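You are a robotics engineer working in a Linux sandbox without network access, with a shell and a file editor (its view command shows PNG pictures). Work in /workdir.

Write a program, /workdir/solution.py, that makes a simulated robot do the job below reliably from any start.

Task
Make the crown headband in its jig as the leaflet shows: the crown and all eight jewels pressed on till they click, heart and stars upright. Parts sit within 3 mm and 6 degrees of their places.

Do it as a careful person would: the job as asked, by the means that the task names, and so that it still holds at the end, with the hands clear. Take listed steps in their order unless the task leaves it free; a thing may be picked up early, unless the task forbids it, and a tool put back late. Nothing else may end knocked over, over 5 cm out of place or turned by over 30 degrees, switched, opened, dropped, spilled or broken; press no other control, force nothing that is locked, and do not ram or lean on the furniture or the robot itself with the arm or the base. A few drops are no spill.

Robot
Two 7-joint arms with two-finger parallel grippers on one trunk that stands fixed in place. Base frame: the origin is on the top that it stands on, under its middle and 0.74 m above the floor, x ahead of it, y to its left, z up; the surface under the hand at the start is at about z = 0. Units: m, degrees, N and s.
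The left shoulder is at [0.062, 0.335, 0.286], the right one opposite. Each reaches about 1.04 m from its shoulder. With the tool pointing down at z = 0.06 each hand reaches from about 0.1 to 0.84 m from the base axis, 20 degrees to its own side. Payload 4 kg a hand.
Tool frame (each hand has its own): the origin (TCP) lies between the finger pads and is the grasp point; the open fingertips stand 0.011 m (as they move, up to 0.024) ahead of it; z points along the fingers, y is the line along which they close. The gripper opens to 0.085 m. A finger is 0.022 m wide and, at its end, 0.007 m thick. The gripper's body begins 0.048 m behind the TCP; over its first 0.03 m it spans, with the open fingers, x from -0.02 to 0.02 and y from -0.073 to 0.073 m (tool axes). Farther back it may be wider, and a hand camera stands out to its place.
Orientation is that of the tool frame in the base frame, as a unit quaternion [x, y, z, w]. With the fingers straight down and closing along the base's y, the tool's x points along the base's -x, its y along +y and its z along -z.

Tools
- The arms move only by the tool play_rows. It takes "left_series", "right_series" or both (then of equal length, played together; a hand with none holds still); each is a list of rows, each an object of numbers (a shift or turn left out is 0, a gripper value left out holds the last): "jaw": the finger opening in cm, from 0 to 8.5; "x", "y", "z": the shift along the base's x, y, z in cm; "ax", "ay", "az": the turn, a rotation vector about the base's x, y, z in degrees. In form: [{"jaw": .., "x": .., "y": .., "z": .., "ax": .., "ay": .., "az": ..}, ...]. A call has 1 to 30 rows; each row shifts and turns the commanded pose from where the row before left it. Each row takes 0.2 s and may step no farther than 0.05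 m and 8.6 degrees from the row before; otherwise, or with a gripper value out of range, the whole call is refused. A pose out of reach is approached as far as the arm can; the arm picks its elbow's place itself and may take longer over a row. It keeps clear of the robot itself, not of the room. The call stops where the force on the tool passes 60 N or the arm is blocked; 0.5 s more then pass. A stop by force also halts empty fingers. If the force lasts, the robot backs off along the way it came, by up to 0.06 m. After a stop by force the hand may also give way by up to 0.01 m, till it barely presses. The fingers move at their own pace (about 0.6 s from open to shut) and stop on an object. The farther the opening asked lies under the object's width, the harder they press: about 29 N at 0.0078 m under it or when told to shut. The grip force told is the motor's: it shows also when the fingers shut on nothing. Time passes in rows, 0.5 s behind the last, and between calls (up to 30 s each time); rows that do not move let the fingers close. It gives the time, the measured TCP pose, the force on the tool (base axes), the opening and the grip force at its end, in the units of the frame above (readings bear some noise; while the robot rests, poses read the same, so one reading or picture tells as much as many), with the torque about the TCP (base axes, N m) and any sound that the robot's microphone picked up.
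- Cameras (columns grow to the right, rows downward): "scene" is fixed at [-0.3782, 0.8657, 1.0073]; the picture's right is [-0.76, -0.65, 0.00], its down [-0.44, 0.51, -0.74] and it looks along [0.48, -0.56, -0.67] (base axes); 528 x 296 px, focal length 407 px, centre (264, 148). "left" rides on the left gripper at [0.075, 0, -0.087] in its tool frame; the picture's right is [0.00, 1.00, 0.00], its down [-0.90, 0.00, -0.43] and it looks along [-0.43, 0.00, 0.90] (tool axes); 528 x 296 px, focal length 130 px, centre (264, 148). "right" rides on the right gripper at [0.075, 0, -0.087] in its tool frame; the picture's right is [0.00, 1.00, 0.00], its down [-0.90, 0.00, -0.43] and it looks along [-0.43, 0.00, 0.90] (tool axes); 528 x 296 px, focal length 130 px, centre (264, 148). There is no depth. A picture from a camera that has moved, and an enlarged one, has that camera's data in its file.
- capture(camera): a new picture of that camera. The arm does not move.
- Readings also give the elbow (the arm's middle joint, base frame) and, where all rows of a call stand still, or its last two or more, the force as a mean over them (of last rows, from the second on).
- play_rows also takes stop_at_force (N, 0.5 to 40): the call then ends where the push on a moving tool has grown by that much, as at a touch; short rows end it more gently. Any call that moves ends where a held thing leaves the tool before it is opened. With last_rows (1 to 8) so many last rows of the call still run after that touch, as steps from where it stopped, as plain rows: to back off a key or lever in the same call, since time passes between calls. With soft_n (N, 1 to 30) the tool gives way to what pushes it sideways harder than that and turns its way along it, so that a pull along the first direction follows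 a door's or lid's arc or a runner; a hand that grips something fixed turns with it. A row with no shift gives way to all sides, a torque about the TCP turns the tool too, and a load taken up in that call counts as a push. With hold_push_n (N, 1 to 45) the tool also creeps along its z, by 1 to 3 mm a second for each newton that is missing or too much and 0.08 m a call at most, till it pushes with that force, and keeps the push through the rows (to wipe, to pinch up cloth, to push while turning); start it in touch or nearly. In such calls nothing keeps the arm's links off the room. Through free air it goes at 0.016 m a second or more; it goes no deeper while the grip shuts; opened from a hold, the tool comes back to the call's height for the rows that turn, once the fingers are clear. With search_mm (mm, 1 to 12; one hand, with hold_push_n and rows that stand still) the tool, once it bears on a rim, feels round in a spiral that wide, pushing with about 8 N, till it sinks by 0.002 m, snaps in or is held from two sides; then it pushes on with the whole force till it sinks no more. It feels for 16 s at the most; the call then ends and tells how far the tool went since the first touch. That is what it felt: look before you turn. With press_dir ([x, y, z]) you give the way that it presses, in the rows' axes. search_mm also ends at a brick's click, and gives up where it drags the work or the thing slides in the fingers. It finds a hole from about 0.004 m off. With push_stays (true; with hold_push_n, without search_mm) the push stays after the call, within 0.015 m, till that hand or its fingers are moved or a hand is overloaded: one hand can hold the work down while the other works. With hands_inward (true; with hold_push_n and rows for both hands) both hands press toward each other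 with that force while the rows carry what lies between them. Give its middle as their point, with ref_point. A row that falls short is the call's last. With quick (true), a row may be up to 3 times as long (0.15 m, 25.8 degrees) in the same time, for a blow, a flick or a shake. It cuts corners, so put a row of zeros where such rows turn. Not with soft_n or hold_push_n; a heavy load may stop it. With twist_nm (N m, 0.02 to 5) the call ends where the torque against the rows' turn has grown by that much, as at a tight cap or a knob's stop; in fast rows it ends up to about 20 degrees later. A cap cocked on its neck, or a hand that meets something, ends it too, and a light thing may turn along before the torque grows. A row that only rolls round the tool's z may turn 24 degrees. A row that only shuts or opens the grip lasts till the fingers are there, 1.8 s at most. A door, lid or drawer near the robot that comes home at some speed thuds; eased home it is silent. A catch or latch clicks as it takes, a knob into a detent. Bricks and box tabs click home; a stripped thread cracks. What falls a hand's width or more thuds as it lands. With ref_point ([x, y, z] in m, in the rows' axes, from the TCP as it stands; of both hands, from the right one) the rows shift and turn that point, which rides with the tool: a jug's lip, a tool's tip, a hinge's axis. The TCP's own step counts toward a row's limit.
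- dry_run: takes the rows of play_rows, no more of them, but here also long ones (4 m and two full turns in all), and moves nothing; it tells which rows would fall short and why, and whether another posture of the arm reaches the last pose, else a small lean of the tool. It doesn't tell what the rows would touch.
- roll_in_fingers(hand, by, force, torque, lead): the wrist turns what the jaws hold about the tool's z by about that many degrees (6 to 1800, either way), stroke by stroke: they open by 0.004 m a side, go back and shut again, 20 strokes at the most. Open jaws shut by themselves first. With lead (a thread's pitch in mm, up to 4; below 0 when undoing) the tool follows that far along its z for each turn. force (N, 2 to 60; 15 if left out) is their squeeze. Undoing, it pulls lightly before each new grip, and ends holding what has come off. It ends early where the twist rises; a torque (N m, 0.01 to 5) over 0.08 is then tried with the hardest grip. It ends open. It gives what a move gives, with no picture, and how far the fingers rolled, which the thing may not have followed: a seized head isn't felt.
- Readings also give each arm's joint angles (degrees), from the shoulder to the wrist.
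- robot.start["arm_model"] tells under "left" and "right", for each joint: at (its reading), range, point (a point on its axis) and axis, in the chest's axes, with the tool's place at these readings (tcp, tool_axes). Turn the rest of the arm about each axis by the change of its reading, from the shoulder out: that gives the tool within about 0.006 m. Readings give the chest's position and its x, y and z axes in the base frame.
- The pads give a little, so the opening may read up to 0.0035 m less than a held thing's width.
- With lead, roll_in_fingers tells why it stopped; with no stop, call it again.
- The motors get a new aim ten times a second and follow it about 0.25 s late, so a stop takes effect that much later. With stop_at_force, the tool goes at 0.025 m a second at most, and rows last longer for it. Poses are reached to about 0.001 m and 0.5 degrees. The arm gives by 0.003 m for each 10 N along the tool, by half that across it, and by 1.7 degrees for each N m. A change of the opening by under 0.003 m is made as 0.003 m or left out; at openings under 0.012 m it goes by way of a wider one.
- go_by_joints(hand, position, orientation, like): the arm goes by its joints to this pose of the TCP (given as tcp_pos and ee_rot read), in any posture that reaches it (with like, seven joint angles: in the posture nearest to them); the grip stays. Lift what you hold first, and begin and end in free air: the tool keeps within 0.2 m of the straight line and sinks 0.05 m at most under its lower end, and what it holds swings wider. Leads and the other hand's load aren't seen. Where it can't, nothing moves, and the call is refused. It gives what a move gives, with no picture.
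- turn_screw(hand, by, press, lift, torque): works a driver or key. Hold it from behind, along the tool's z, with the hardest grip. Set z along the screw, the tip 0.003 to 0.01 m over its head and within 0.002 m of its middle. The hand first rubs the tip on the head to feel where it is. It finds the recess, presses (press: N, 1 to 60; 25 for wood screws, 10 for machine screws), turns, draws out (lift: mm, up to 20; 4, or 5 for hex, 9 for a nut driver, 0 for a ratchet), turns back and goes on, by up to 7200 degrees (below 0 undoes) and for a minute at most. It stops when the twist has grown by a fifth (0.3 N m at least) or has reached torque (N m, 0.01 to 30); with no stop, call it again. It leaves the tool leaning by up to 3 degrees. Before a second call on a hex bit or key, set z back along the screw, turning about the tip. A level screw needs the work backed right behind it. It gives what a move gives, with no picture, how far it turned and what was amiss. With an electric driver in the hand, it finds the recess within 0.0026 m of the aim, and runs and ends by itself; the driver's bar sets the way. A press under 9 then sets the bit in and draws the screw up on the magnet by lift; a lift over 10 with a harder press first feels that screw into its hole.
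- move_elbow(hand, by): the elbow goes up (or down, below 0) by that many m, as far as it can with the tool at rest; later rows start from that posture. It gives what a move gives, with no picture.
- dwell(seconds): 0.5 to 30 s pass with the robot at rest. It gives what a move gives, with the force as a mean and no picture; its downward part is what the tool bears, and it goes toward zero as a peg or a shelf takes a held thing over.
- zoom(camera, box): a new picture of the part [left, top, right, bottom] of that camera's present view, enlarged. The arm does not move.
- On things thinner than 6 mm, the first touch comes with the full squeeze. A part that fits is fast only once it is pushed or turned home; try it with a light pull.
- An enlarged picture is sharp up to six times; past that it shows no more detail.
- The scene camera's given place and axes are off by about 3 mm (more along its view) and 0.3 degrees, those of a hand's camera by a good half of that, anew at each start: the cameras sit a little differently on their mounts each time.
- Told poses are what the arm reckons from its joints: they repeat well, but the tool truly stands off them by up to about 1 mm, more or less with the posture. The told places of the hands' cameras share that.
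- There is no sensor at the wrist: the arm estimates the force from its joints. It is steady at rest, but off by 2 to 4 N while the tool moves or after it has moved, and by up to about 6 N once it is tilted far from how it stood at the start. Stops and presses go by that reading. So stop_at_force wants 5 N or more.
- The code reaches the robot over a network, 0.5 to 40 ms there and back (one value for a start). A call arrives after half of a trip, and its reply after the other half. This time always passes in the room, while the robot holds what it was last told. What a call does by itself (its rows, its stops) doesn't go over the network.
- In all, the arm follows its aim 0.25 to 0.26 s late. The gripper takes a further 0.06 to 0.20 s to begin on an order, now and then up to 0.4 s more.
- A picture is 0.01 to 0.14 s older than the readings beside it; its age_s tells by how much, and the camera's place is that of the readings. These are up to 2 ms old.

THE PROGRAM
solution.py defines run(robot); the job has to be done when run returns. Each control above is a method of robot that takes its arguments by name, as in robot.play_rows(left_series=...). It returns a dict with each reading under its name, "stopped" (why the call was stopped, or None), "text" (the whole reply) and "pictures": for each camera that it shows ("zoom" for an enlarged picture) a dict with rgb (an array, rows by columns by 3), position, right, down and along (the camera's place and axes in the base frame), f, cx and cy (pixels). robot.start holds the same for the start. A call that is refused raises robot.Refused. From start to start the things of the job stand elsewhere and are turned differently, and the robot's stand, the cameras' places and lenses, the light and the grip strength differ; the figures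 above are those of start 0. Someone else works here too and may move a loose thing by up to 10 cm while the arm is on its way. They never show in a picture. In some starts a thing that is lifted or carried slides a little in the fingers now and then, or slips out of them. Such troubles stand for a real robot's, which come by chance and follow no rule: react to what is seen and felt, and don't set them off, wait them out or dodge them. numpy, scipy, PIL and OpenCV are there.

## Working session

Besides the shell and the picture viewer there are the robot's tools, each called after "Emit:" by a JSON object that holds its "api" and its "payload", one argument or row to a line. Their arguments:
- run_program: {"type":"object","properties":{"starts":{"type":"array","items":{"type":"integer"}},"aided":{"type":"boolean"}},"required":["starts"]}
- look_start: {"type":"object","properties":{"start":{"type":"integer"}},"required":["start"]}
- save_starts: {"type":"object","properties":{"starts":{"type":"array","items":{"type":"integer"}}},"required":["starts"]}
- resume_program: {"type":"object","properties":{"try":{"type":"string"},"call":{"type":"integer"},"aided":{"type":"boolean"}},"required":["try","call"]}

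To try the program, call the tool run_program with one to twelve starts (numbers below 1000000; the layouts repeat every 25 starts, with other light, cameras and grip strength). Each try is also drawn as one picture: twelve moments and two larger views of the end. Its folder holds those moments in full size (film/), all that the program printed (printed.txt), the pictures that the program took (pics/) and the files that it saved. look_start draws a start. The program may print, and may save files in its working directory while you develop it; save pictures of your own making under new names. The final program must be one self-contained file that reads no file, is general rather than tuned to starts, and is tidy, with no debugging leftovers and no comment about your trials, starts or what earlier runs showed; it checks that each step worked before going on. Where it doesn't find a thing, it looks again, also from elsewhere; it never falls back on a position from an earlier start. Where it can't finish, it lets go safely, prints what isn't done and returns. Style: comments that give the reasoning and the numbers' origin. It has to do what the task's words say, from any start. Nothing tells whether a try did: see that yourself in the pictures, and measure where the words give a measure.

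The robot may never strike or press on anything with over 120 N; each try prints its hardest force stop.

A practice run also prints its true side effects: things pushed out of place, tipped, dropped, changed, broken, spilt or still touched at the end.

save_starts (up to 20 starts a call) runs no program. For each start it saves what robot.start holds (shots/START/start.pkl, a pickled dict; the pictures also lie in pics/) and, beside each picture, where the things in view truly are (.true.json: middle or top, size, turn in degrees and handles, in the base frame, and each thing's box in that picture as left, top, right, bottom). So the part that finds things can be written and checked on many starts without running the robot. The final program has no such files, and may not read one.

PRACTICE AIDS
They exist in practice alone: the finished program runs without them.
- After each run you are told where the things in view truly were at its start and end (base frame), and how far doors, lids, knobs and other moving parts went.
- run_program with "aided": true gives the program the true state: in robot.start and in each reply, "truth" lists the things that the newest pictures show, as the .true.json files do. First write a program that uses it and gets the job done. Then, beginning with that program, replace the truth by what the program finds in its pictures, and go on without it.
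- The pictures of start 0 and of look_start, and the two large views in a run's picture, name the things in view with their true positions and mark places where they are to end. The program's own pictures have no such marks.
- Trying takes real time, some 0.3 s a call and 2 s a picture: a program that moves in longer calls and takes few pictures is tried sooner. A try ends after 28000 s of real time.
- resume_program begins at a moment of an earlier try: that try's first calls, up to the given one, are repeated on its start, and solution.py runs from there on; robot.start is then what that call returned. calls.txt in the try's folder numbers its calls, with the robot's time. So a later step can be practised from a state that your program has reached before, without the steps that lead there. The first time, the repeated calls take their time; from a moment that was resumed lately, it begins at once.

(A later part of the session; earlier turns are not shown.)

```bash
cd /workdir && cat src/p3_vision.py
```

```text
# ---------------------------------------------------------------------------------------------
# Pictures
# ---------------------------------------------------------------------------------------------

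WIDTH, HEIGHT = 528, 296
# The hand camera's nominal frame (right, down, along) in the tool frame.
CAMERA = pose((0.075, 0, -0.087), unit(np.array([[0, 1, 0], [-0.903, 0, -0.43], [-0.43, 0, 0.903]])).T)


def told_frame(picture):
    u, _, v = np.linalg.svd(np.c_[picture['right'], picture['down'], picture['along']])
    return pose(picture['position'], u @ v)


def white_balance(rgb):
    """Gains that make the table and walls grey; they fill most of a wide picture."""
    pixels = rgb.reshape(-1, 3).astype(np.float32)
    top = pixels.max(axis=1)
    plain = (top > 60) & (top < 245) & (top - pixels.min(axis=1) < 0.25 * top)
    if plain.sum() < 500:
        return np.ones(3, np.float32)
    return 1 / np.median(pixels[plain] / pixels[plain].mean(axis=1, keepdims=True), axis=0)


def ramp(x, zero, one):
    return np.clip((x - zero) / (one - zero), 0, 1)


class View:
    """A picture and the frame of its camera. For a hand camera, also the tool's pose and opening."""

    def __init__(self, picture, frame, gains, tool=None, opening=None):
        self.frame, self.tool, self.opening = frame, tool, opening
        self.f, self.centre = picture['f'], np.array([picture['cx'], picture['cy']])
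        self.rgb = picture['rgb'].astype(np.float32) * gains
        self.glare = ramp(picture['rgb'][..., :2].min(axis=2).astype(np.float32), 225, 245)
        self.clipped = ramp(picture['rgb'].max(axis=2).astype(np.float32), 238, 250)
        self.hue, saturation, self.value = cv2.split(cv2.cvtColor(cv2.GaussianBlur(self.rgb, (0, 0), 0.7),
                                                                  cv2.COLOR_RGB2HSV))
        # Near black, grain alone would give a strong colour.
        self.saturation = saturation * self.value / (self.value + 8)

    @property
    def eye(self):
        return self.frame[:3, 3]

    def project(self, points):
        p = (np.asarray(points) - self.eye) @ self.frame[:3, :3]
        return self.centre + self.f * p[..., :2] / np.maximum(p[..., 2:], 1e-3)

    def inside(self, uv, border=2):
        return ((uv > border) & (uv < np.array(self.rgb.shape[1::-1]) - border)).all(axis=-1)

    def sample(self, image, uv, border=cv2.BORDER_CONSTANT):
        uv = (uv - 0.5).astype(np.float32)  # a pixel's middle lies at +0.5
        return cv2.remap(image, uv[..., 0], uv[..., 1], cv2.INTER_LINEAR, borderMode=border)

    def colour(self, hue):
        """0 to 1: how far each pixel has this clear hue. The greys and the wood have none.

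        Overexposure pales a colour and moves its hue on, away from the nearest of red, green and
        blue; purple is allowed 12 degrees, or it would meet pink. A glint within a colour counts too.
        """
        drift = min(wrap(hue, 120), 12) * self.clipped / 2
        off = np.abs(wrap(self.hue - hue - drift)) - np.abs(drift)
        share = ramp(off, 24, 12) * ramp(self.saturation * (1 + 0.4 * self.clipped), 0.18, 0.38)
        return np.maximum(share, ndimage.binary_fill_holes(share > 0.3) & (share <= 0.3))

    def wood(self):
        return ramp(np.abs(self.hue - 32), 22, 12) * ramp(self.saturation, 0.18, 0.3)

    def gold(self):
        """Gold has the wood's hue but twice its saturation; where it mirrors a lamp it burns out."""
        deep = ramp(np.abs(self.hue - 42), 26, 16) * ramp(self.saturation, 0.52, 0.66)
        burnt = self.glare * (0.6 + 0.4 * ramp(self.saturation, 0.1, 0.25))
        return np.maximum(deep, burnt).astype(np.float32)


# ---------------------------------------------------------------------------------------------
# Finding things roughly
# ---------------------------------------------------------------------------------------------

def plan_grid(plane, half, step):
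    """Points on a square in a frame's xy plane; columns run along its x and rows along its y."""
    ticks = np.arange(-round(half / step), round(half / step) + 1) * step
    x, y = np.meshgrid(ticks, ticks)
    return apply(plane, np.dstack([x, y, 0 * x]))


def stencil(polygons, yaw, step, rim):
    """A kernel that gives the mean inside the shape less the mean in a rim around it."""
    reach = int((max(np.linalg.norm(p, axis=1).max() for p in polygons) * MM + rim) / step) + 2
    fine = np.zeros((3 * (2 * reach + 1),) * 2, np.uint8)
    for p in polygons:
        corners = (p @ turn('z', yaw)[:2, :2].T * MM / step + reach) * 3 + 1
        cv2.fillPoly(fine, [np.round(corners * 16).astype(np.int32)], 1, shift=4)
    around = (fine == 0) & (cv2.distanceTransform(1 - fine, cv2.DIST_L2, 3) < 3 * rim / step)
    kernel = fine / fine.sum() - around / around.sum()
    return cv2.resize(kernel.astype(np.float32), None, fx=1 / 3, fy=1 / 3, interpolation=cv2.INTER_AREA) * 9


def match_shape(plan, plane, step, polygons, yaws, rim, count=1, apart=0.015):
    """The best places of a shape in a map sampled on plan_grid: a list of (score, pose)."""
    scores = np.array([cv2.filter2D(plan, -1, stencil(polygons, yaw, step, rim), borderType=cv2.BORDER_CONSTANT)
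                       for yaw in yaws])
    best, middle, found = scores.max(axis=0), len(plan) // 2, []
    for _ in range(count):
        row, col = np.unravel_index(best.argmax(), best.shape)
        yaw = yaws[scores[:, row, col].argmax()]
        found.append((float(best[row, col]), plane @ flat((col - middle) * step, (row - middle) * step, 0, yaw)))
        cv2.circle(best, (int(col), int(row)), int(apart / step), -1, -1)
    return found


def on_leaflet(spots):
    return apply(turn('x', LEAFLET_SLOPE), np.c_[np.array(spots) * MM, np.zeros(len(spots))])


def find_tab(views):
    """The tab's pose, roughly, or None. The leaflet draws the band too, but only the real one lies on wood."""
    plane, step = shift(0.3, 0, TAB_Z), 3 * MM
    grid, plan = plan_grid(plane, 0.55, step), 0
    for view in views:
        uv = view.project(grid)
        wood = cv2.GaussianBlur(view.sample(view.wood(), uv), (0, 0), 0.015 / step)
        plan = plan + view.sample(view.colour(BAND_HUE), uv) * ramp(wood, 0.15, 0.45) / len(views)
    (score, tab), (rival, _) = match_shape(plan, plane, step, [BAND, TAB_CORNERS], np.arange(0, 360, 6), 6 * MM, 2, 0.1)
    return tab if score > max(0.12, 1.6 * rival) else None


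def find_leaflet(views, tab):
    """The leaflet's pose, or None: where its coloured spots fall on colour and its blank ones on white.

    It stands behind the jig and faces it.
    """
    spots = on_leaflet(LEAFLET_COLOURED + LEAFLET_BLANK)
    count, ground = len(LEAFLET_COLOURED), tab @ shift(z=-TAB_Z)
    maps = [(ndimage.gaussian_filter(ramp(v.saturation, 0.12, 0.35), 2),
             ndimage.gaussian_filter(ramp(v.saturation, 0.3, 0.12) * ramp(v.value, 60, 130), 2)) for v in views]

    def search(xs, ys, yaws):
        places = np.array([(x, y, 0) for x in xs for y in ys])
        results = []
        for yaw in yaws:
            points = apply(ground, places[:, None] + apply(turn('z', yaw), spots))
            normal = (ground @ turn('z', yaw) @ turn('x', LEAFLET_SLOPE))[:3, 2]
            score = 0
            for view, (coloured, blank) in zip(views, maps):
                uv = view.project(points)
                facing = ramp(unit(view.eye - points.mean(axis=1)) @ normal, 0.15, 0.4)
                score = score + facing * (view.sample(coloured, uv[:, :count]).mean(axis=1)
                                          * view.sample(blank, uv[:, count:]).mean(axis=1))
            results.append((score.max(), *places[score.argmax(), :2], yaw))
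        return max(results)

    _, x, y, yaw = search(np.arange(-0.25, 0.25, 0.007), np.arange(0.05, 0.3, 0.007), np.arange(-36, 37, 3))
    around = np.linspace(-0.008, 0.008, 9)
    score, x, y, yaw = search(x + around, y + around, yaw + np.arange(-3, 4))
    return ground @ flat(x, y, 0, yaw) if score > 0.25 else None


def leaflet_face(leaflet):
    """Many points, because a part of the leaflet may lie behind a camera."""
    top = LEAFLET_HEIGHT / np.tan(np.radians(LEAFLET_SLOPE))
    return apply(leaflet, [(x * LEAFLET_HALF_WIDTH, s * top, s * LEAFLET_HEIGHT)
                           for x in np.linspace(-1, 1, 15) for s in np.linspace(0, 1, 12)])


def hull_of(kind, T):
    """Points a little outside a part at T."""
    return np.concatenate([apply(T, kind.outline.points[::3] + 3 * MM * kind.outline.outward[::3] + (0, 0, z))
                           for z in (-kind.thick, STONE)])


def without(view, solids):
    """A picture mask that leaves out these convex solids, each given by points."""
    mask = np.ones(view.value.shape, np.float32)
    for points in solids:
        points = points[(points - view.eye) @ view.frame[:3, 2] > 0.02]
        if len(points) > 2:
            cv2.fillConvexPoly(mask, cv2.convexHull(view.project(points).clip(-5000, 5000).astype(np.int32)), 0)
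    return mask


def search_views(views, ignored, feature, plane, half, step, polygons, yaws, rim, count=1):
    """match_shape in each of the views, without the ignored solids; the best (score, pose) come first."""
    grid, found = plan_grid(plane, half, step), []
    for view in views:
        plan = view.sample(feature(view).astype(np.float32) * without(view, ignored), view.project(grid))
        found += match_shape(plan, plane, step, polygons, yaws, rim, count)
    return sorted(found, key=lambda f: -f[0])


# ---------------------------------------------------------------------------------------------
# Measuring things by their edges
# ---------------------------------------------------------------------------------------------

def find_edges(view, T, outline, reach, strength):
    """Look across each edge point of the outline at pose T, up to reach pixels to either side.

    strength turns colour profiles (inside to outside) into edge strengths. Returns the edge's
    place in the picture, the outward direction there, and whether an edge was found.
    """
    points = apply(T, outline.points)
    uv = view.project(points)
    along = unit(view.project(points + 1e-4 * outline.along @ T[:3, :3].T) - uv)
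    across = np.c_[along[:, 1], -along[:, 0]]
    outward = view.project(points + 1e-4 * outline.outward @ T[:3, :3].T) - uv
    across *= np.sign((outward * across).sum(axis=1))[:, None]
    step, pad = 0.25, 10
    offsets = np.arange(-round(reach / step) - pad, round(reach / step) + pad + 1) * step
    line = uv[:, None] + offsets[:, None] * across[:, None]
    profile = sum(view.sample(view.rgb, line + side * along[:, None], cv2.BORDER_REPLICATE) for side in (-1, 0, 1)) / 3
    s = strength(profile)
    peak = s[:, pad:-pad].argmax(axis=1) + pad
    before, top, after = (s[np.arange(len(s)), peak + k] for k in (-1, 0, 1))
    offset = offsets[peak] + step * 0.5 * (before - after) / np.minimum(before - 2 * top + after, -1e-6)
    # 1.5 grey levels a pixel is about the most that grain alone gives after this smoothing.
    found = (top >= before) & (top >= after) & (top > 1.5) & view.inside(uv, 3)
    return uv + np.where(found, offset, 0)[:, None] * across, across, found


def slope(profile):
    """Change per pixel along profiles that are sampled four times a pixel."""
    return 4 * ndimage.gaussian_filter1d(profile, 3, axis=1, order=1)


def any_edge(profile):
    return np.linalg.norm(slope(profile), axis=2)


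def gold_edge(profile):
    """Where gold ends. It tells gold from wood, but lies up to two pixels toward the darker side."""
    red, blue = profile[..., 0], profile[..., 2]
    return -200 * slope((red - blue) / (red + blue + 20))


def hue_edge(hue):
    """Where a hue ends; blind to the white glints on the rims."""
    axis = cv2.cvtColor(np.float32([[[hue, 1, 1]]]), cv2.COLOR_HSV2RGB)[0, 0]
    axis = unit(axis - axis.mean())
    return lambda profile: -slope(profile @ axis)


def fit_outline(views, T, outline, stages, leeway, usable=None):
    """Move pose T till the outline lies on the edges in all views.

    stages: (reach in m, strength) from coarse to fine. leeway: how far T is expected to be off,
    in mm along and degrees about its own axes. usable(view, T): which points can be seen.
    Returns the pose and the share of the usable points that have an edge within 0.35 mm.
    """
    scale = np.r_[np.array(leeway[:3]) * MM, np.radians(leeway[3:])]
    x = np.zeros(6)
    for reach, strength in stages:
        now, seen, total = T @ nudge(x * scale), [], 0
        for view in views:
            keep = view.inside(view.project(apply(now, outline.points)), 3)
            if usable:
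                keep &= usable(view, now)
            if keep.sum() < 5:
                continue
            part = outline.where(keep)
            per_metre = view.f / max(0.02, (now[:3, 3] - view.eye) @ view.frame[:3, 2])
            uv, across, found = find_edges(view, now, part, max(1.5, reach * per_metre), strength)
            seen.append((view, part.points[found], uv[found], across[found] / per_metre))
            total += keep.sum()
        if sum(len(s[1]) for s in seen) < 12:
            return T, 0.0

        def misses(x):
            at = T @ nudge(x * scale)
            return np.concatenate([((v.project(apply(at, p)) - uv) * across).sum(axis=1) for v, p, uv, across in seen])

        # Neighbouring points err together, so all of them count as about 25 independent ones.
        noise, weight = max(0.12 * MM, reach / 5), 25 / sum(len(s[1]) for s in seen)

        def residuals(x):
            r = misses(x) / noise
            return np.r_[np.sign(r) * np.sqrt(weight * np.log1p(r * r)), x * min(1.0, 0.12 * MM / noise) ** 0.5]

        x = least_squares(residuals, x, method='lm', max_nfev=120).x
    return T @ nudge(x * scale), float((np.abs(misses(x)) < 0.35 * MM).sum() / total)


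def hidden_by_hand(view, points):
    """Which points a finger covers: the line of sight passes its 22 mm width beside the gap."""
    eye, p = apply(inv(view.tool), view.eye), apply(inv(view.tool), points)
    near, far = (eye + np.clip((x - eye[0]) / np.minimum(p[:, :1] - eye[0], -1e-6), 0, 1) * (p - eye)
                 for x in (0.012, -0.012))
    beside = np.maximum(np.abs(near[:, 1]), np.abs(far[:, 1])) > view.opening / 2 - 1 * MM
    return (p[:, 0] < 0.012) & (near[:, 2] < tip_ahead(view.opening) + 1.5 * MM) & beside


def colour_map(kind):
    return View.gold if kind is CROWN else lambda view: view.colour(kind.hue)


def match_part(view, kind, guess, spread, ignored=()):
    """The best (score, pose) of a part within about spread of the guess, at any turn."""
    step, rim = (2 * MM, 8 * MM) if kind is CROWN else (0.7 * MM, 3 * MM)
    return search_views([view], ignored, colour_map(kind), guess @ turn('z', -yaw_of(guess)), kind.radius + spread, step,
                        kind.polygons, np.arange(0, kind.symmetry, 6), rim)[0]


def at_height(T, z, view):
    """T moved along the line of sight to this height."""
    sight = T[:3, 3] - view.eye
    return pose(sight * (z - T[2, 3]) / sight[2]) @ T


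def hidden_by_jewels(view, T, points, jewels):
    """Which points of the crown at T lie behind one of its jewels, each taken as a round post."""
    eye, hidden = apply(inv(T), view.eye), np.zeros(len(points), bool)
    for kind, place in jewels:
        for height in (0.5 * SETTING, SETTING, SETTING + STONE):
            passing = points + (eye - points) * height / eye[2]
            hidden |= np.linalg.norm(passing[:, :2] - place[:2, 3], axis=1) < kind.radius + 0.7 * MM
    return hidden


def fit_part(views, kind, guess, reach, leeway, jewels=()):
    """fit_outline for a part whose edges lie within reach of the guess."""
    def usable(view, T):
        points = apply(T, kind.outline.points)
        facing = (unit(view.eye - points) * (kind.outline.outward @ T[:3, :3].T)).sum(axis=1)
        # Where the camera sees the crown's side, gold meets gold. A stone's far facets, seen at a
        # grazing angle, mirror what lies behind them. Neither edge can be trusted.
        trusted = facing < 0.07 if kind is CROWN else facing > -0.28
        return trusted & ~hidden_by_hand(view, points) & ~hidden_by_jewels(view, T, kind.outline.points, jewels)

    reaches = [r * MM for r in (9, 6, 4, 2.5, 1.5, 1.0, 0.7, 0.7) if r * MM <= reach]
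    if kind is CROWN:
        stages = [(r, gold_edge if r > 2 * MM else any_edge) for r in reaches]
    else:
        stages = [(r, hue_edge(kind.hue)) for r in reaches]
    return fit_outline(views, guess, kind.outline, stages, leeway, usable)


def pad_outline(half_gap):
    """Edges of the open finger pads as the hand's camera sees them, in the tool frame.

    They come from a joint fit to many cameras' pictures. Each edge's outward direction points
    from its darker to its lighter side: the pad is black, its flank grey, the room lighter.
    """
    edges = [((11, 2.5, 7.0), (11, 5.5, 7.0), (0, 0, 1), 5),  # the flank's tip
             ((11, 6.65, -24), (11, 6.65, 0), (0, -1, 0), 14),  # the flank's outer edge
             ((11, 1.54, -24), (11, 1.54, 5), (0, 1, 0), 14),  # the flank's inner edge
             ((11, 2.5, -26.9), (11, 6.0, -26.9), (0, 0, 1), 5),  # the flank's root
             ((-11, 0.09, -20), (-11, 0.09, 3), (-1, 0, 0), 12),  # the pad's far edge
             ((-5, 0, 10.4), (5, 0, 10.4), (0, 0, 1), 8)]  # the pad's tip
    points, along, outward = [], [], []
    for side in ([1, 1, 1], [1, -1, 1]):
        for a, b, lighter, count in edges:
            points += list((np.linspace(a, b, count) * MM + [0, half_gap, 0]) * side)
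            along += [unit(np.subtract(b, a) * side)] * count
            outward += [np.multiply(lighter, side)] * count
    return Outline(points, along, outward)


def calibrate_mount(picture, opening):
    """The camera's true frame in the tool frame, from a picture of the open fingers, and the fit's quality."""
    view, pads = View(picture, CAMERA, np.ones(3, np.float32)), pad_outline(opening / 2)
    # The mount is off by 1.5 mm or so: try shifts up to four times that for contrast across the edges.
    grey = cv2.GaussianBlur(view.rgb.mean(axis=2), (0, 0), 1)
    ticks = np.arange(-6, 6.1, 0.5) * MM
    shifts = np.array([(x, y, z) for x in ticks for y in ticks for z in ticks])
    light, dark = (view.sample(grey, view.project(shifts[:, None] + pads.points + side * 0.8 * MM * pads.outward))
                   for side in (1, -1))
    start = pose(shifts[(light - dark).clip(-15, 15).sum(axis=1).argmax()])
    stages = [(reach * MM, lambda profile: slope(profile.mean(axis=2))) for reach in (1.2, 0.8, 0.5, 0.5)]
    T, quality = fit_outline([view], start, pads, stages, (10, 10, 10, 0.6, 0.6, 0.6))
    return inv(T) @ CAMERA, quality
```

```bash
cd /workdir && cat src/p4_arm.py
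```

```text
# ---------------------------------------------------------------------------------------------
# The arms
# ---------------------------------------------------------------------------------------------

# Link lengths from the arm model: shoulder to elbow, elbow to wrist, wrist to TCP.
UPPER_ARM, FOREARM, WRIST_TO_TCP = 0.4208, 0.3145, 0.3095
# The elbow's stop keeps the wrist 0.243 m from the shoulder; stretched it reaches 0.735 m.
WRIST_RANGE = (0.256, 0.715)
FULL_OPENING = 0.085
# The hand as balls in the tool frame (x, y, z, radius): fingers, knuckles, body, wrist, camera.
HAND_BALLS = np.array([(0, s * 0.045, -0.005, 0.016) for s in (-1, 1)] + [(0, s * 0.052, -0.06, 0.024) for s in (-1, 1)]
                      + [(0, 0, -z, 0.048) for z in (0.11, 0.17, 0.24, 0.31)] + [(0.08, 0, -0.10, 0.032)])


class Trouble(Exception):
    """A step has not worked."""


def tip_ahead(opening):
    """How far the fingertips stand ahead of the TCP. They swing on 57 mm links, from 10.4 mm when open."""
    return np.sqrt(0.05715 ** 2 - (opening / 2 - 0.0052) ** 2) - 0.0329


class Arm:
    """One arm with its gripper and camera."""

    def __init__(self, robot, side):
        self.robot, self.side = robot, side
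        model = robot.start['arm_model'][side]
        self.chest = pose(robot.start['chest position'], np.array(robot.start['chest axes']).T)
        self.axes, self.points = unit(np.array(model['axis'], float)), np.array(model['point'], float)
        self.model_joints = np.array(model['at'])
        self.model_tool = pose(model['tcp'], np.array(model['tool_axes']).T)
        self.shoulder = apply(self.chest, (*self.points[0, :2], self.points[1, 2]))
        # Stretched upward, the joints turn about z and y alternately; the two arms differ in sign.
        links = self.links(np.zeros(7))
        self.signs = np.sign([(T[:3, :3] @ axis).sum() for T, axis in zip(links, self.axes)])
        self.mount, self.gains, self.focal = CAMERA, np.ones(3, np.float32), robot.start['pictures'][side]['f']
        self.read(robot.start)
        self.aim, self.clicked = self.tool, False

    def links(self, joints):
        T, frames = self.chest, []
        for axis, point, angle in zip(self.axes, self.points, np.radians(joints - self.model_joints)):
            T = T @ pose(point) @ nudge(np.r_[0, 0, 0, axis * angle]) @ pose(-point)
            frames.append(T)
        return frames

    def tool_at(self, joints):
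        return self.links(joints)[-1] @ self.model_tool

    def joints_for(self, T):
        """Joint angles with the elbow straight up, or None where T is out of reach or near a stop."""
        wrist = apply(T, (0, 0, -WRIST_TO_TCP)) - self.shoulder
        far = np.linalg.norm(wrist)
        if not WRIST_RANGE[0] < far < WRIST_RANGE[1]:
            return None
        swing = np.degrees(np.arctan2(wrist[1], wrist[0]))
        lift = np.degrees(np.arccos(wrist[2] / far)
                          - np.arccos((UPPER_ARM ** 2 + far ** 2 - FOREARM ** 2) / (2 * UPPER_ARM * far)))
        bend = np.degrees(np.arccos((far ** 2 - UPPER_ARM ** 2 - FOREARM ** 2) / (2 * UPPER_ARM * FOREARM)))
        rest = inv(turn('z', swing) @ turn('y', lift + bend)) @ T @ turn('z', 180)
        twist, tip, roll = Rotation.from_matrix(rest[:3, :3]).as_euler('ZYZ', degrees=True)
        if abs(roll) > 160 or abs(twist) > 80 or not 10 < tip < 110:
            return None
        return self.signs * [swing, lift, 0, bend, twist, tip, roll]

    def body(self, T, joints, hand=HAND_BALLS):
        """The arm as balls in the base frame, with its tool at T. The links are 9 cm thick."""
        swing, lift = (self.signs * joints)[:2]
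        elbow = self.shoulder + apply(turn('z', swing) @ turn('y', lift), (0, 0, UPPER_ARM))
        links = np.r_[np.linspace(self.shoulder, elbow, 8)[3:], np.linspace(elbow, apply(T, (0, 0, -WRIST_TO_TCP)), 7)[1:-1]]
        return np.r_[np.c_[links, np.full(len(links), 0.045)], np.c_[apply(T, hand[:, :3]), hand[:, 3]]]

    def lifted(self, T, height):
        """T raised to this height, or as near to it as the arm reaches."""
        for rise in np.arange(height - T[2, 3], 0.005, -0.015):
            if self.joints_for(raised(T, rise)) is not None:
                return raised(T, rise)
        return T

    def read(self, reply):
        self.reply = reply
        self.tool = pose(reply[self.side + '_tcp_pos'], Rotation.from_quat(reply[self.side + '_ee_rot']).as_matrix())
        self.opening = reply[self.side + '_width']
        self.force = np.array(reply[self.side + '_ft_force'])
        self.joints = np.array(reply[self.side + '_joint angles'])

    def play(self, rows, **options):
        """Play rows; True if they ran to their end. A stop leaves the commanded pose where the tool is."""
        self.read(self.robot.play_rows(**{self.side + '_series': rows}, **options))
        self.clicked |= any(sound in self.reply['text'] for sound in ('snap', 'click'))
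        if self.reply['stopped']:
            self.aim = self.tool
        return not self.reply['stopped']

    def move(self, goal, step=0.02, opening=None, **options):
        """Go straight to goal in rows of this length, and let the arm settle there."""
        way, rotation = goal[:3, 3] - self.aim[:3, 3], turn_between(self.aim, goal)
        count = int(np.clip(np.ceil(max(np.linalg.norm(way) / step, np.linalg.norm(rotation) / 5)), 1, 29))
        row = dict(zip(('x', 'y', 'z', 'ax', 'ay', 'az'), (np.r_[100 * way, rotation] / count).tolist()))
        if opening is not None:
            row['jaw'] = 100 * float(opening)
        self.aim = goal
        return self.play([row] * count + [{'z': 0.0}], **options)

    def grip(self, opening):
        return self.play([{'jaw': 100 * float(opening)}, {'z': 0.0}, {'z': 0.0}])

    def swing_to(self, goal):
        """Go by the joints. Long turns in rows would let the elbow drift down toward the table."""
        self.read(self.robot.go_by_joints(
            hand=self.side, position=goal[:3, 3].tolist(), like=self.joints_for(goal).tolist(),
            orientation=Rotation.from_matrix(goal[:3, :3]).as_quat().tolist()))
        self.aim = goal
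        return self.play([{'z': 0.0}]) and np.linalg.norm(self.tool[:3, 3] - goal[:3, 3]) < 5 * MM

    def view_of(self, picture):
        # The told camera axes give the tool's orientation to more digits than its quaternion does.
        tool = pose(self.tool[:3, 3], (told_frame(picture) @ inv(CAMERA))[:3, :3])
        return View(picture, tool @ self.mount, self.gains, tool, self.opening)

    def look_around(self):
        picture = self.robot.capture(camera=self.side)['pictures'][self.side]
        self.gains = white_balance(picture['rgb'])
        return self.view_of(picture)

    def zoom(self, middle, factor):
        half = np.array([WIDTH, HEIGHT]) / (2 * factor)
        middle = np.clip(middle, half, (WIDTH, HEIGHT) - half)
        box = np.r_[middle - half, middle + half].clip(0, (WIDTH, HEIGHT) * 2)
        return self.robot.zoom(camera=self.side, box=box.tolist())['pictures']['zoom']

    def look_at(self, T, half_x, half_y):
        """The largest picture of a rectangle about frame T; beyond six times it would gain nothing."""
        p = apply(inv(self.tool @ self.mount) @ T, [(i * half_x, j * half_y, 0) for i in (-1, 1) for j in (-1, 1)])
        uv = self.focal * p[:, :2] / np.maximum(p[:, 2:], 0.01) + (WIDTH / 2, HEIGHT / 2)
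        factor = np.clip(((WIDTH, HEIGHT) / (np.ptp(uv, axis=0) + 4)).min(), 1, 6)
        return self.view_of(self.zoom((uv.min(axis=0) + uv.max(axis=0)) / 2, factor))

    def calibrate(self):
        """Measure the camera's mount on the open fingers, which lie just under the picture's middle."""
        mount, quality = calibrate_mount(self.zoom((WIDTH / 2, HEIGHT / 2 + 51), 3), self.opening)
        if quality > 0.6:
            self.mount = mount
        return quality > 0.6


def gap_between(some, others):
    """The narrowest gap between two sets of balls."""
    return (np.linalg.norm(some[:, None, :3] - others[:, :3], axis=2) - some[:, 3:] - others[:, 3]).min()


class Room:
    """What the arms have to keep clear of: the leaflet, the walls, the camera pole and their own bases."""

    # The jig stands square on a bench in a corner. Pictures put the walls this far right of its tab and behind it.
    WALLS = np.array([0.66, 0.42])

    def __init__(self, tab, leaflet, arms):
        self.to_tab, self.to_leaflet = inv(tab), inv(leaflet)
        # Upright cylinders (x, y, radius, height): the pole's foot, the pole, the two bases.
        self.posts = np.array([(0, 0, 0.065, 0.10), (0, 0, 0.025, 1.0)]
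                              + [(*arm.shoulder[:2], 0.05, 0.33) for arm in arms])

    def clearance(self, balls):
        centres = balls[:, :3]
        x, y, z = apply(self.to_leaflet, centres).T
        slope = np.radians(LEAFLET_SLOPE)
        leaflet = np.max([z * np.cos(slope) - y * np.sin(slope), np.abs(x) - LEAFLET_HALF_WIDTH,
                          z - LEAFLET_HEIGHT, y - LEAFLET_DEPTH], axis=0)
        posts = np.maximum(np.linalg.norm(centres[:, None, :2] - self.posts[:, :2], axis=2) - self.posts[:, 2],
                           centres[:, 2:] - self.posts[:, 3])
        walls = self.WALLS - apply(self.to_tab, centres)[:, :2]
        return (np.c_[leaflet, posts, walls].min(axis=1) - balls[:, 3]).min()
```

```bash
cd /workdir && sed -n 1,380p src/p5_job.py
```

```text
# ---------------------------------------------------------------------------------------------
# The job
# ---------------------------------------------------------------------------------------------

HIGH = 0.33  # a TCP height that clears the leaflet
HOVER = 0.09  # over a grip for the first close look: the camera sees the whole crown past the fingers
NEAR = 0.03  # for the second look; the two lines of sight differ by 12 degrees, which gives the height
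CARRY_Z = 0.055  # a carried part's underside passes the tallest thing on the jig by 15 mm
JAW_GAP = 4 * MM  # room for each finger beside a part
TIP_GAP = 1.5 * MM  # the fingertips stay this far over a part's underside
TOUCH = 8  # N; the force estimate wanders by up to 4 N while the arm moves
FIRM = 32  # N; push fits take 30 N at the most
ATTEMPTS = 10
# A socket takes its pin from about 1 mm off. After a miss, try round it (mm, in the tool frame; x first,
# because the camera looks along it).
SEARCH = np.r_[[(0, 0)], ring(1.2, 6)[[0, 3, 1, 4, 2, 5], ::-1], [(0, 0)], ring(2.2, 6), [(0, 0)]]


class Plan:
    """How a part is taken and set: hold is the tool's pose in the part's frame."""

    def __init__(self, kind, arm, grip, hold, part, spin):
        self.kind, self.arm, self.grip, self.hold = kind, arm, grip, hold
        self.part, self.spin = part, spin  # spin: how the part's frame ends up turned on its seat
        self.open = min(FULL_OPENING, grip.width + 2 * JAW_GAP)
        self.shut = max(0.0, grip.width - 0.012)  # the full squeeze comes at 8 mm under the width
        self.held_at = grip.width  # the opening as it reads with the part in the fingers

    def hand(self):
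        """The hand with the part in it."""
        rim = apply(inv(self.hold), self.kind.outline.points[::6])
        return np.r_[HAND_BALLS, np.c_[rim, np.full(len(rim), self.kind.thick)]]


def tool_on(kind, grip, flip, lean):
    """The tool's pose in a part's frame. Where it leans, TIP_GAP holds for the pads' lower corner."""
    tips = -kind.thick + TIP_GAP + PAD_WIDTH / 2 * abs(np.sin(np.radians(lean)))
    # The crown is thin and one pad meets it in a single point, so that corner comes nearer to the point.
    beside = -lean / 5 * MM * (kind is CROWN)
    return grip.frame @ turn('z', flip) @ shift(beside, 0, tips) @ turn('y', lean) @ DOWN @ shift(z=-tip_ahead(grip.width))


class Job:
    def __init__(self, robot):
        self.robot = robot
        self.arms = [Arm(robot, 'left'), Arm(robot, 'right')]
        self.arm = self.arms[0]  # the one at work
        self.room = self.leaflet = self.tab = self.crown = None
        self.views = []  # the latest wide pictures of the loose parts
        self.emptied = []  # where those pictures still show a part that has been taken since
        self.measured_from = None  # the arm, and the tool's pose, that last measured the place to be filled
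        self.plan = None  # the latest one
        self.failed = []  # the tool's poses at the pick in plans that have not worked
        self.done = []  # (kind, place in the crown's frame) of the jewels that are on
        self.holding = None

    # ----- getting about -----

    def other(self, arm):
        return self.arms[arm is self.arms[0]]

    def route(self, arm, goal, hand):
        """The poses of the best way to goal: straight up, then one or two swings by the joints."""
        other = self.other(arm).body(self.other(arm).tool, self.other(arm).joints)

        def gap(T, joints):
            body = arm.body(T, joints, hand)
            return min(self.room.clearance(body), gap_between(body, other))

        if arm.joints_for(goal) is None:
            raise Trouble('the %s arm does not reach there' % arm.side)
        # The room is known to about 1 cm, so 3 cm are wanted, unless an end of the way has less.
        wanted = min(0.03, gap(arm.aim, arm.joints), gap(goal, arm.joints_for(goal)))
        best, lowest = None, np.inf
        for detour, height in product([None, (0.07, 0), (-0.07, 0), (0, 0.07), (0, -0.07)], np.arange(0, 0.37, 0.03)):
            cost = max(0, height - min(arm.aim[2, 3], goal[2, 3])) + 0.05 * (detour is not None)
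            if cost >= lowest:
                continue
            up, over = arm.lifted(arm.aim, height), arm.lifted(goal, height)
            stops, joints = [up, over], [arm.joints if up is arm.aim else arm.joints_for(up), arm.joints_for(over)]
            if detour:
                stops.insert(1, shift(*detour) @ arm.tool_at(np.mean(joints, axis=0)))
                joints.insert(1, arm.joints_for(stops[1]))
                if joints[1] is None:
                    continue
            path = [(arm.tool_at(q), q) for a, b in zip(joints, joints[1:]) for q in np.linspace(a, b, 15)]
            least = min(gap(T, q) for T, q in path)
            sag = min(up[2, 3], over[2, 3]) - min(T[2, 3] for T, _ in path)
            cost += 10 * max(0, wanted - least)
            if cost < lowest and sag < 0.012 and least > min(0.008, wanted) - 4 * MM:
                best, lowest = stops, cost
        if best is None:
            raise Trouble('no clear way for the %s arm' % arm.side)
        return best

    def travel(self, arm, goal, hand=HAND_BALLS):
        up, *swings = self.route(arm, goal, hand)
        if not ((up is arm.aim or arm.move(up)) and all(arm.swing_to(T) for T in swings)
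                and (swings[-1] is goal or arm.move(goal))):
            raise Trouble('the hand was stopped on its way')

    def take_over(self, arm, tools):
        """Make this the arm at work, and park the other one clear of its way between these tool poses."""
        self.arm, other = arm, self.other(arm)
        joints = [arm.joints_for(T) for T in tools]
        swept = np.concatenate([arm.body(arm.tool_at(q), q) for q in np.linspace(joints[0], joints[-1], 5)])
        now = arm.body(arm.tool, arm.joints)
        spots = []
        for swing in range(-75, 76, 15):
            T = pose((*other.shoulder[:2], HIGH)) @ turn('z', swing) @ shift(0.27) @ turn('z', 180) @ DOWN
            body = other.body(T, other.joints_for(T))
            if self.room.clearance(body) > 0.03 and gap_between(body, now) > 0.03:
                spots.append((min(0.15, gap_between(body, swept)) - 0.05 * distance(T, other.tool), T))
        room, best = max(spots, key=lambda spot: spot[0], default=(0, None))
        if best is not None and (other.tool[2, 3] < HIGH - 0.03
                                 or gap_between(other.body(other.tool, other.joints), swept) < room - 0.02):
            self.travel(other, best)

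    def strain(self, arm, T):
        """(cost, joints) for working at tool pose T and looking from above it; None if that can't be done."""
        joints = arm.joints_for(T)
        if joints is None or arm.joints_for(raised(T, HOVER)) is None:
            return None
        gap = self.room.clearance(arm.body(T, joints))
        # One unit of cost is worth a degree of lean.
        cost = 400 * max(0, 0.03 - gap) + 600 * max(0, 0.02 - gap) + max(0, joints[3] - 140)
        return (cost, joints) if gap > -0.01 else None

    def choose(self, kind, part, seat, view=None):
        """The best arm, grip and lean that serve both where the part lies and on its seat.

        Near its own shoulder an arm can't hold the tool upright. It then leans about the line
        on which the fingers close, so the pads still lie flat and the part stays level.
        """
        best, lowest = None, np.inf
        spins = [turn('z', a) for a in range(0, 360, kind.symmetry)]
        for lean in sorted(range(-21, 22, 3), key=abs):
            for arm, grip, flip in product(self.arms, kind.grips, (0, 180)):
                hold = tool_on(kind, grip, flip, lean)
                base = abs(lean) + grip.cost
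                if base >= lowest:
                    continue
                picks, places = ([(spin, *s) for spin in spins if self.fingers_fit(T @ spin @ grip.frame, grip.width)
                                  and (s := self.strain(arm, T @ spin @ hold))] for T in (part, seat))
                for (start, cost_1, joints_1), (end, cost_2, joints_2) in product(picks, places):
                    tool = part @ start @ hold
                    cost = (base + cost_1 + cost_2 + np.abs(joints_1 - joints_2).sum() / 80
                            + np.abs(joints_1 - arm.joints).sum() / 160
                            + 3 * (not self.is_measured(kind, arm, seat @ end @ hold))
                            + 15 * sum(distance(tool, T) < 0.02 and angle(tool, T) < 25 for T in self.failed))
                    if view is not None:
                        cost += 8 * self.wood_under_fingers(view, part @ grip.frame, grip.width)
                    if cost < lowest:
                        best, lowest = Plan(kind, arm, grip, hold, part @ start, end), cost
        if best is None:
            raise Trouble('neither arm can take the %s to its place' % kind.name)
        self.plan = best
        return best

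    def fingers_fit(self, frame, width):
        """Whether the fingers, leaning and open, stay clear of the crown's studs and of the jewels that are on."""
        if self.crown is None:
            return True
        points = [[(x * MM, y * MM, 0) for _, (x, y) in STEPS]] + [apply(T, kind.outline.points) for kind, T in self.done]
        x, y, _ = np.abs(apply(inv(frame) @ self.crown, np.concatenate(points))).T
        beside = (y > width / 2 - 2 * MM) & (y < width / 2 + JAW_GAP + PAD_THICK + 1 * MM)
        return not (beside & (x < PAD_WIDTH / 2 + 4 * MM)).any()

    @staticmethod
    def wood_under_fingers(view, frame, width):
        """The table is grey, so colour beside the crown is wood, which may stand in a finger's way."""
        spots = [(x * MM, side * (width / 2 + y * MM), -5 * MM)
                 for x in range(-10, 11, 4) for y in (3, 7, 11) for side in (-1, 1)]
        return (view.sample(view.saturation, view.project(apply(frame, spots))[None]) > 0.25).mean()

    # ----- finding things -----

    def survey(self):
        """Raise the hands, calibrate their cameras, and find the leaflet and the band."""
        for arm in self.arms:
            # A hand may start astride the leaflet's top edge, so it first goes straight up.
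            arm.move(raised(arm.tool, max(0, HIGH - 0.02 - arm.tool[2, 3])), 0.04, FULL_OPENING)
        scene = self.robot.start['pictures']['scene']
        views = [View(scene, told_frame(scene), white_balance(scene['rgb']))]
        pending = list(self.arms)
        # The walls aren't known yet, so the hands stay close in front of the trunk.
        for x, y, z in ((0.275, 0.17, HIGH), (0.24, 0.14, HIGH + 0.04), (0.22, 0.2, HIGH)):
            for arm in self.arms[::-1]:
                if not arm.move(shift(x, np.copysign(y, arm.shoulder[1]), z) @ DOWN, 0.04):
                    raise Trouble('the hand was stopped on its way to look around')
            pending = [arm for arm in pending if not arm.calibrate()]
            self.views = [arm.look_around() for arm in self.arms]
            views += self.views
            self.tab = find_tab(views[1:])
            self.leaflet = None if self.tab is None else find_leaflet(views, self.tab)
            if self.leaflet is not None and not pending:
                break
        if self.leaflet is None:
            raise Trouble('the band and the leaflet were not both found')
        self.room = Room(self.tab, self.leaflet, self.arms)
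        self.views += [arm.look_at(shift(0.25, arm.tool[1, 3]), 0.15, 0.35) for arm in self.arms]

    def lookouts(self, last_seen):
        """Yields wide pictures: first those at hand, then new ones from along the table."""
        yield self.views
        spots = [self.tab @ shift(x, -0.04, 0.17) for x in (0, 0.22, -0.22, 0.42, -0.42)]
        for yaws in ((90, 270), (0, 180)):
            for spot in sorted(spots, key=lambda T: distance(T, last_seen)):
                ways = [(s[0] + 3 * (arm is not self.arm), arm, T) for arm in self.arms
                        for T in (spot @ turn('z', yaw) @ DOWN for yaw in yaws) if (s := self.strain(arm, T))]
                if ways:
                    _, arm, T = min(ways, key=lambda way: way[0])
                    self.take_over(arm, [T])
                    self.travel(arm, T)
                    self.views = [arm.look_around(), arm.look_at(raised(T, -T[2, 3]) @ shift(0.03), 0.11, 0.16)]
                    self.emptied = []
                    yield self.views

    def seated(self):
        return [hull_of(kind, self.crown @ place) for kind, place in self.done]

    def locate(self, kind, last_seen):
        """Where a loose part of this kind lies, to within a centimetre or two."""
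        step, rim, turn_step = (4 * MM, 10 * MM, 10) if kind is CROWN else (2 * MM, 5 * MM, 36)
        for views in self.lookouts(last_seen):
            # The leaflet's drawings look like the parts, and so do the jewels that are on.
            ignored = [leaflet_face(self.leaflet)] + self.seated() + self.emptied
            found = search_views(views, ignored, colour_map(kind), shift(*self.tab[:2, 3], kind.rest_z), 0.55, step,
                                 kind.polygons, np.arange(0, kind.symmetry, turn_step), rim, 1 if kind is CROWN else 12)
            for score, T in found:
                # From afar, bits of the pink band pass for red or pink jewels.
                from_band = -cv2.pointPolygonTest(BAND.astype(np.float32), tuple((inv(self.tab) @ T)[:2, 3] / MM), True)
                if score > (0.8 if kind in (HEART, PINK) and from_band < 16 else 0.45):
                    return T
        raise Trouble('no %s is to be seen' % kind.name)

    def measure_tab(self, plan):
        """Measure the tab from the pose in which the crown will be set, so that the arm's errors cancel."""
        arm, edge = plan.arm, hue_edge(BAND_HUE)
        self.travel(arm, raised(self.tab @ CROWN_SEAT @ plan.hold, HOVER))
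        view = arm.look_at(self.tab @ shift(y=-0.03), 0.07, 0.06)
        plane = shift(*self.tab[:3, 3])
        _, tab = search_views([view], [], lambda v: v.colour(BAND_HUE), plane, 0.16, 1.5 * MM, [BAND, TAB_CORNERS],
                              yaw_of(self.tab) + np.arange(-14, 15, 2), 5 * MM)[0]
        views = []
        for height, reaches in ((HOVER, (4, 2.5, 1.5, 1)), (NEAR, (1.5, 1))):
            arm.move(raised(tab @ CROWN_SEAT @ plan.hold, height))
            views.append(arm.look_at(tab, 0.03, 0.014))
            stages = [(r * MM, edge) for r in reaches] + [(0.6 * MM, any_edge)]
            tab, quality = fit_outline(views, tab, TAB_OUTLINE, stages, (5, 5, 0.5, 0.1, 0.1, 3))
            if quality < 0.5:
                raise Trouble("the band's tab was not made out")
        self.tab, self.measured_from = tab, (arm, arm.tool)
        arm.move(raised(arm.aim, HOVER - NEAR))

    def measure_crown(self, arm, tool):
        """Measure the crown on the jig from two heights over this tool pose; the arm ends at the upper one.

        The band has a millimetre of play in the jig, so each press shifts the crown a little;
        its height and tilt stay. Returns close pictures of the jewel that was set last.
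        """
        views, close = [], []
        for height in (NEAR + 0.01, HOVER):
            arm.move(raised(tool, height), opening=FULL_OPENING)
            views.append(arm.look_at(self.crown, 0.074, 0.05))
            close += [arm.look_at(self.crown @ place, 0.016, 0.016) for _, place in self.done[-1:]]
        level = flat(*self.crown[:3, 3], yaw_of(self.crown))
        crown, quality = fit_part(views, CROWN, level, 4 * MM, (3, 3, 0.15 if self.done else 0.4, 0.1, 0.1, 3), self.done)
        if quality < 0.5:
            raise Trouble('the crown was not made out on the jig')
        self.crown, self.measured_from = crown, (arm, tool)
        return close

    def seat(self, place):
        return self.tab @ CROWN_SEAT if place is None else self.crown @ place

    def is_measured(self, kind, arm, tool):
        return bool(self.measured_from) and self.measured_from[0] is arm and (
            kind is not CROWN or angle(self.measured_from[1], tool) < 90)

    def prepare(self, plan, place):
        """Have the seat measured by the arm that will fill it; True if the arm had to go there."""
        arm, tool = plan.arm, self.seat(place) @ plan.spin @ plan.hold
        self.take_over(arm, [plan.part @ plan.hold, tool])
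        if self.is_measured(plan.kind, arm, tool):
            return False
        if place is None:
            self.measure_tab(plan)
        else:
            self.travel(arm, raised(tool, HOVER))
            self.measure_crown(arm, tool)
        return True

    # ----- picking -----

    def sight(self, plan):
        """From above the part: a new wide picture, and the part's pose fitted in a close one."""
        arm, kind = plan.arm, plan.kind
        self.views, self.emptied = [arm.look_around()], []
        view = arm.look_at(plan.part, kind.radius + 0.025, kind.radius + 0.025)
        score, part = match_part(view, kind, plan.part, 0.03, self.seated())
        if score < 0.3:
            raise Trouble('the %s is no longer where it was seen' % kind.name)
        view = arm.look_at(part, kind.radius + 0.008, kind.radius + 0.008)
        if kind is CROWN:
            fits = [fit_part([view], kind, T, 9 * MM, (10, 10, 12, 12, 12, 6)) for T in (part, plan.part)]
        else:
            # A jewel that has slipped out may lie on the jig or on the crown; its apparent size tells.
            starts = [match_part(view, kind, at_height(part, z, view), 0.005)[1] for z in (kind.rest_z, 0.024, 0.036)]
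            fits = [fit_part([view], kind, T, 2.5 * MM, (5, 5, 3, 0.3, 0.3, 10)) for T in starts]
        part, quality = max(fits, key=lambda fit: fit[1] + 0.1 * (fit is fits[0]))
        if quality < 0.4:
            raise Trouble('the %s was not made out' % kind.name)
        return part, view

    @staticmethod
    def feel_height(plan, view):
        """Pictures give a jewel's height to 3 mm only, so the open fingertips feel for what it stands on."""
        arm, height = plan.arm, (plan.part @ plan.hold)[2, 3]
        lag = (arm.tool - arm.aim)[2, 3]
        for depth in (2.5 * MM, 5 * MM):
            arm.move(raised(arm.aim, height - TIP_GAP - depth - arm.aim[2, 3]), 0.002)
            if (arm.tool - arm.aim)[2, 3] > lag + 1.3 * MM:
                corners = apply(arm.tool, [(side * PAD_WIDTH / 2, 0, tip_ahead(arm.opening)) for side in (-1, 1)])
                plan.part = at_height(plan.part, corners[:, 2].min() + SETTING, view)
                break
        arm.move(raised(arm.aim, (plan.part @ plan.hold - arm.aim)[2, 3]))

    def pick(self, kind, rough, place):
        """Take the part. Returns the plan, with hold as the part really sits in the fingers."""
        plan = self.choose(kind, rough, self.seat(place))
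        for _ in range(3):
            self.prepare(plan, place)
            arm = plan.arm
            self.travel(arm, raised(plan.part @ plan.hold, HOVER))
            part, view = self.sight(plan)
            plan = self.choose(kind, part, self.seat(place), view if kind is CROWN else None)
            if plan.arm is arm and not self.prepare(plan, place):
                break
        if angle(arm.aim, plan.part @ plan.hold) > 20:
            self.travel(arm, raised(plan.part @ plan.hold, HOVER))
        # Two more looks, the last with the fingers round the part: it may have been moved meanwhile.
        views, tilt = [view], 10 if kind is CROWN else 0.3
        for height, reach in ((NEAR, 4 * MM), (0 if kind is CROWN else 2.5 * MM, 1.5 * MM)):
            goal = plan.part @ shift(z=height) @ plan.hold
            if height == NEAR:
                arm.move(goal, opening=plan.open)
            else:
                free = arm.move(goal, 0.005, stop_at_force=TOUCH)
                if distance(arm.tool, goal) > (3 if free else 1.5) * MM:
                    raise Trouble('something is in the way of the hand at the ' + kind.name)
            views.append(arm.look_at(plan.part, kind.radius + 0.005, kind.radius + 0.005))
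            plan.part, _ = fit_part(views, kind, plan.part, reach, (5, 5, 5, tilt, tilt, 10))
            if fit_part(views[-1:], kind, plan.part, 1 * MM, (0.3,) * 6)[1] < 0.35:
                self.views = []
                raise Trouble('the %s has moved' % kind.name)
        if kind is not CROWN:
            self.feel_height(plan, views[-1])
        goal = plan.part @ plan.hold
        if distance(arm.aim, goal) > 0.7 * MM:
            arm.move(goal, 0.002, stop_at_force=TOUCH)
        arm.grip(plan.shut)
        self.holding, self.emptied = plan, [hull_of(kind, plan.part)]
        if abs(arm.opening - plan.grip.width) > 2.5 * MM:
            raise Trouble('the fingers did not close squarely on the ' + kind.name)
        plan.hold, plan.held_at = inv(plan.part) @ arm.tool, arm.opening
        self.check_hold(plan, (2, 2, 0.05, 0.2, 0.2, 8) if kind is not CROWN else (3,) * 6)
        return plan

    @staticmethod
    def check_opening(plan):
        if abs(plan.arm.opening - plan.held_at) > (4 if plan.kind is CROWN else 1.2) * MM:
            raise Trouble('the %s has slipped in the fingers, or out of them' % plan.kind.name)

    def check_hold(self, plan, leeway):
        """Measure how the part sits in the fingers now."""
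        arm, kind = plan.arm, plan.kind
        self.check_opening(plan)
        guess = arm.tool @ inv(plan.hold)
```

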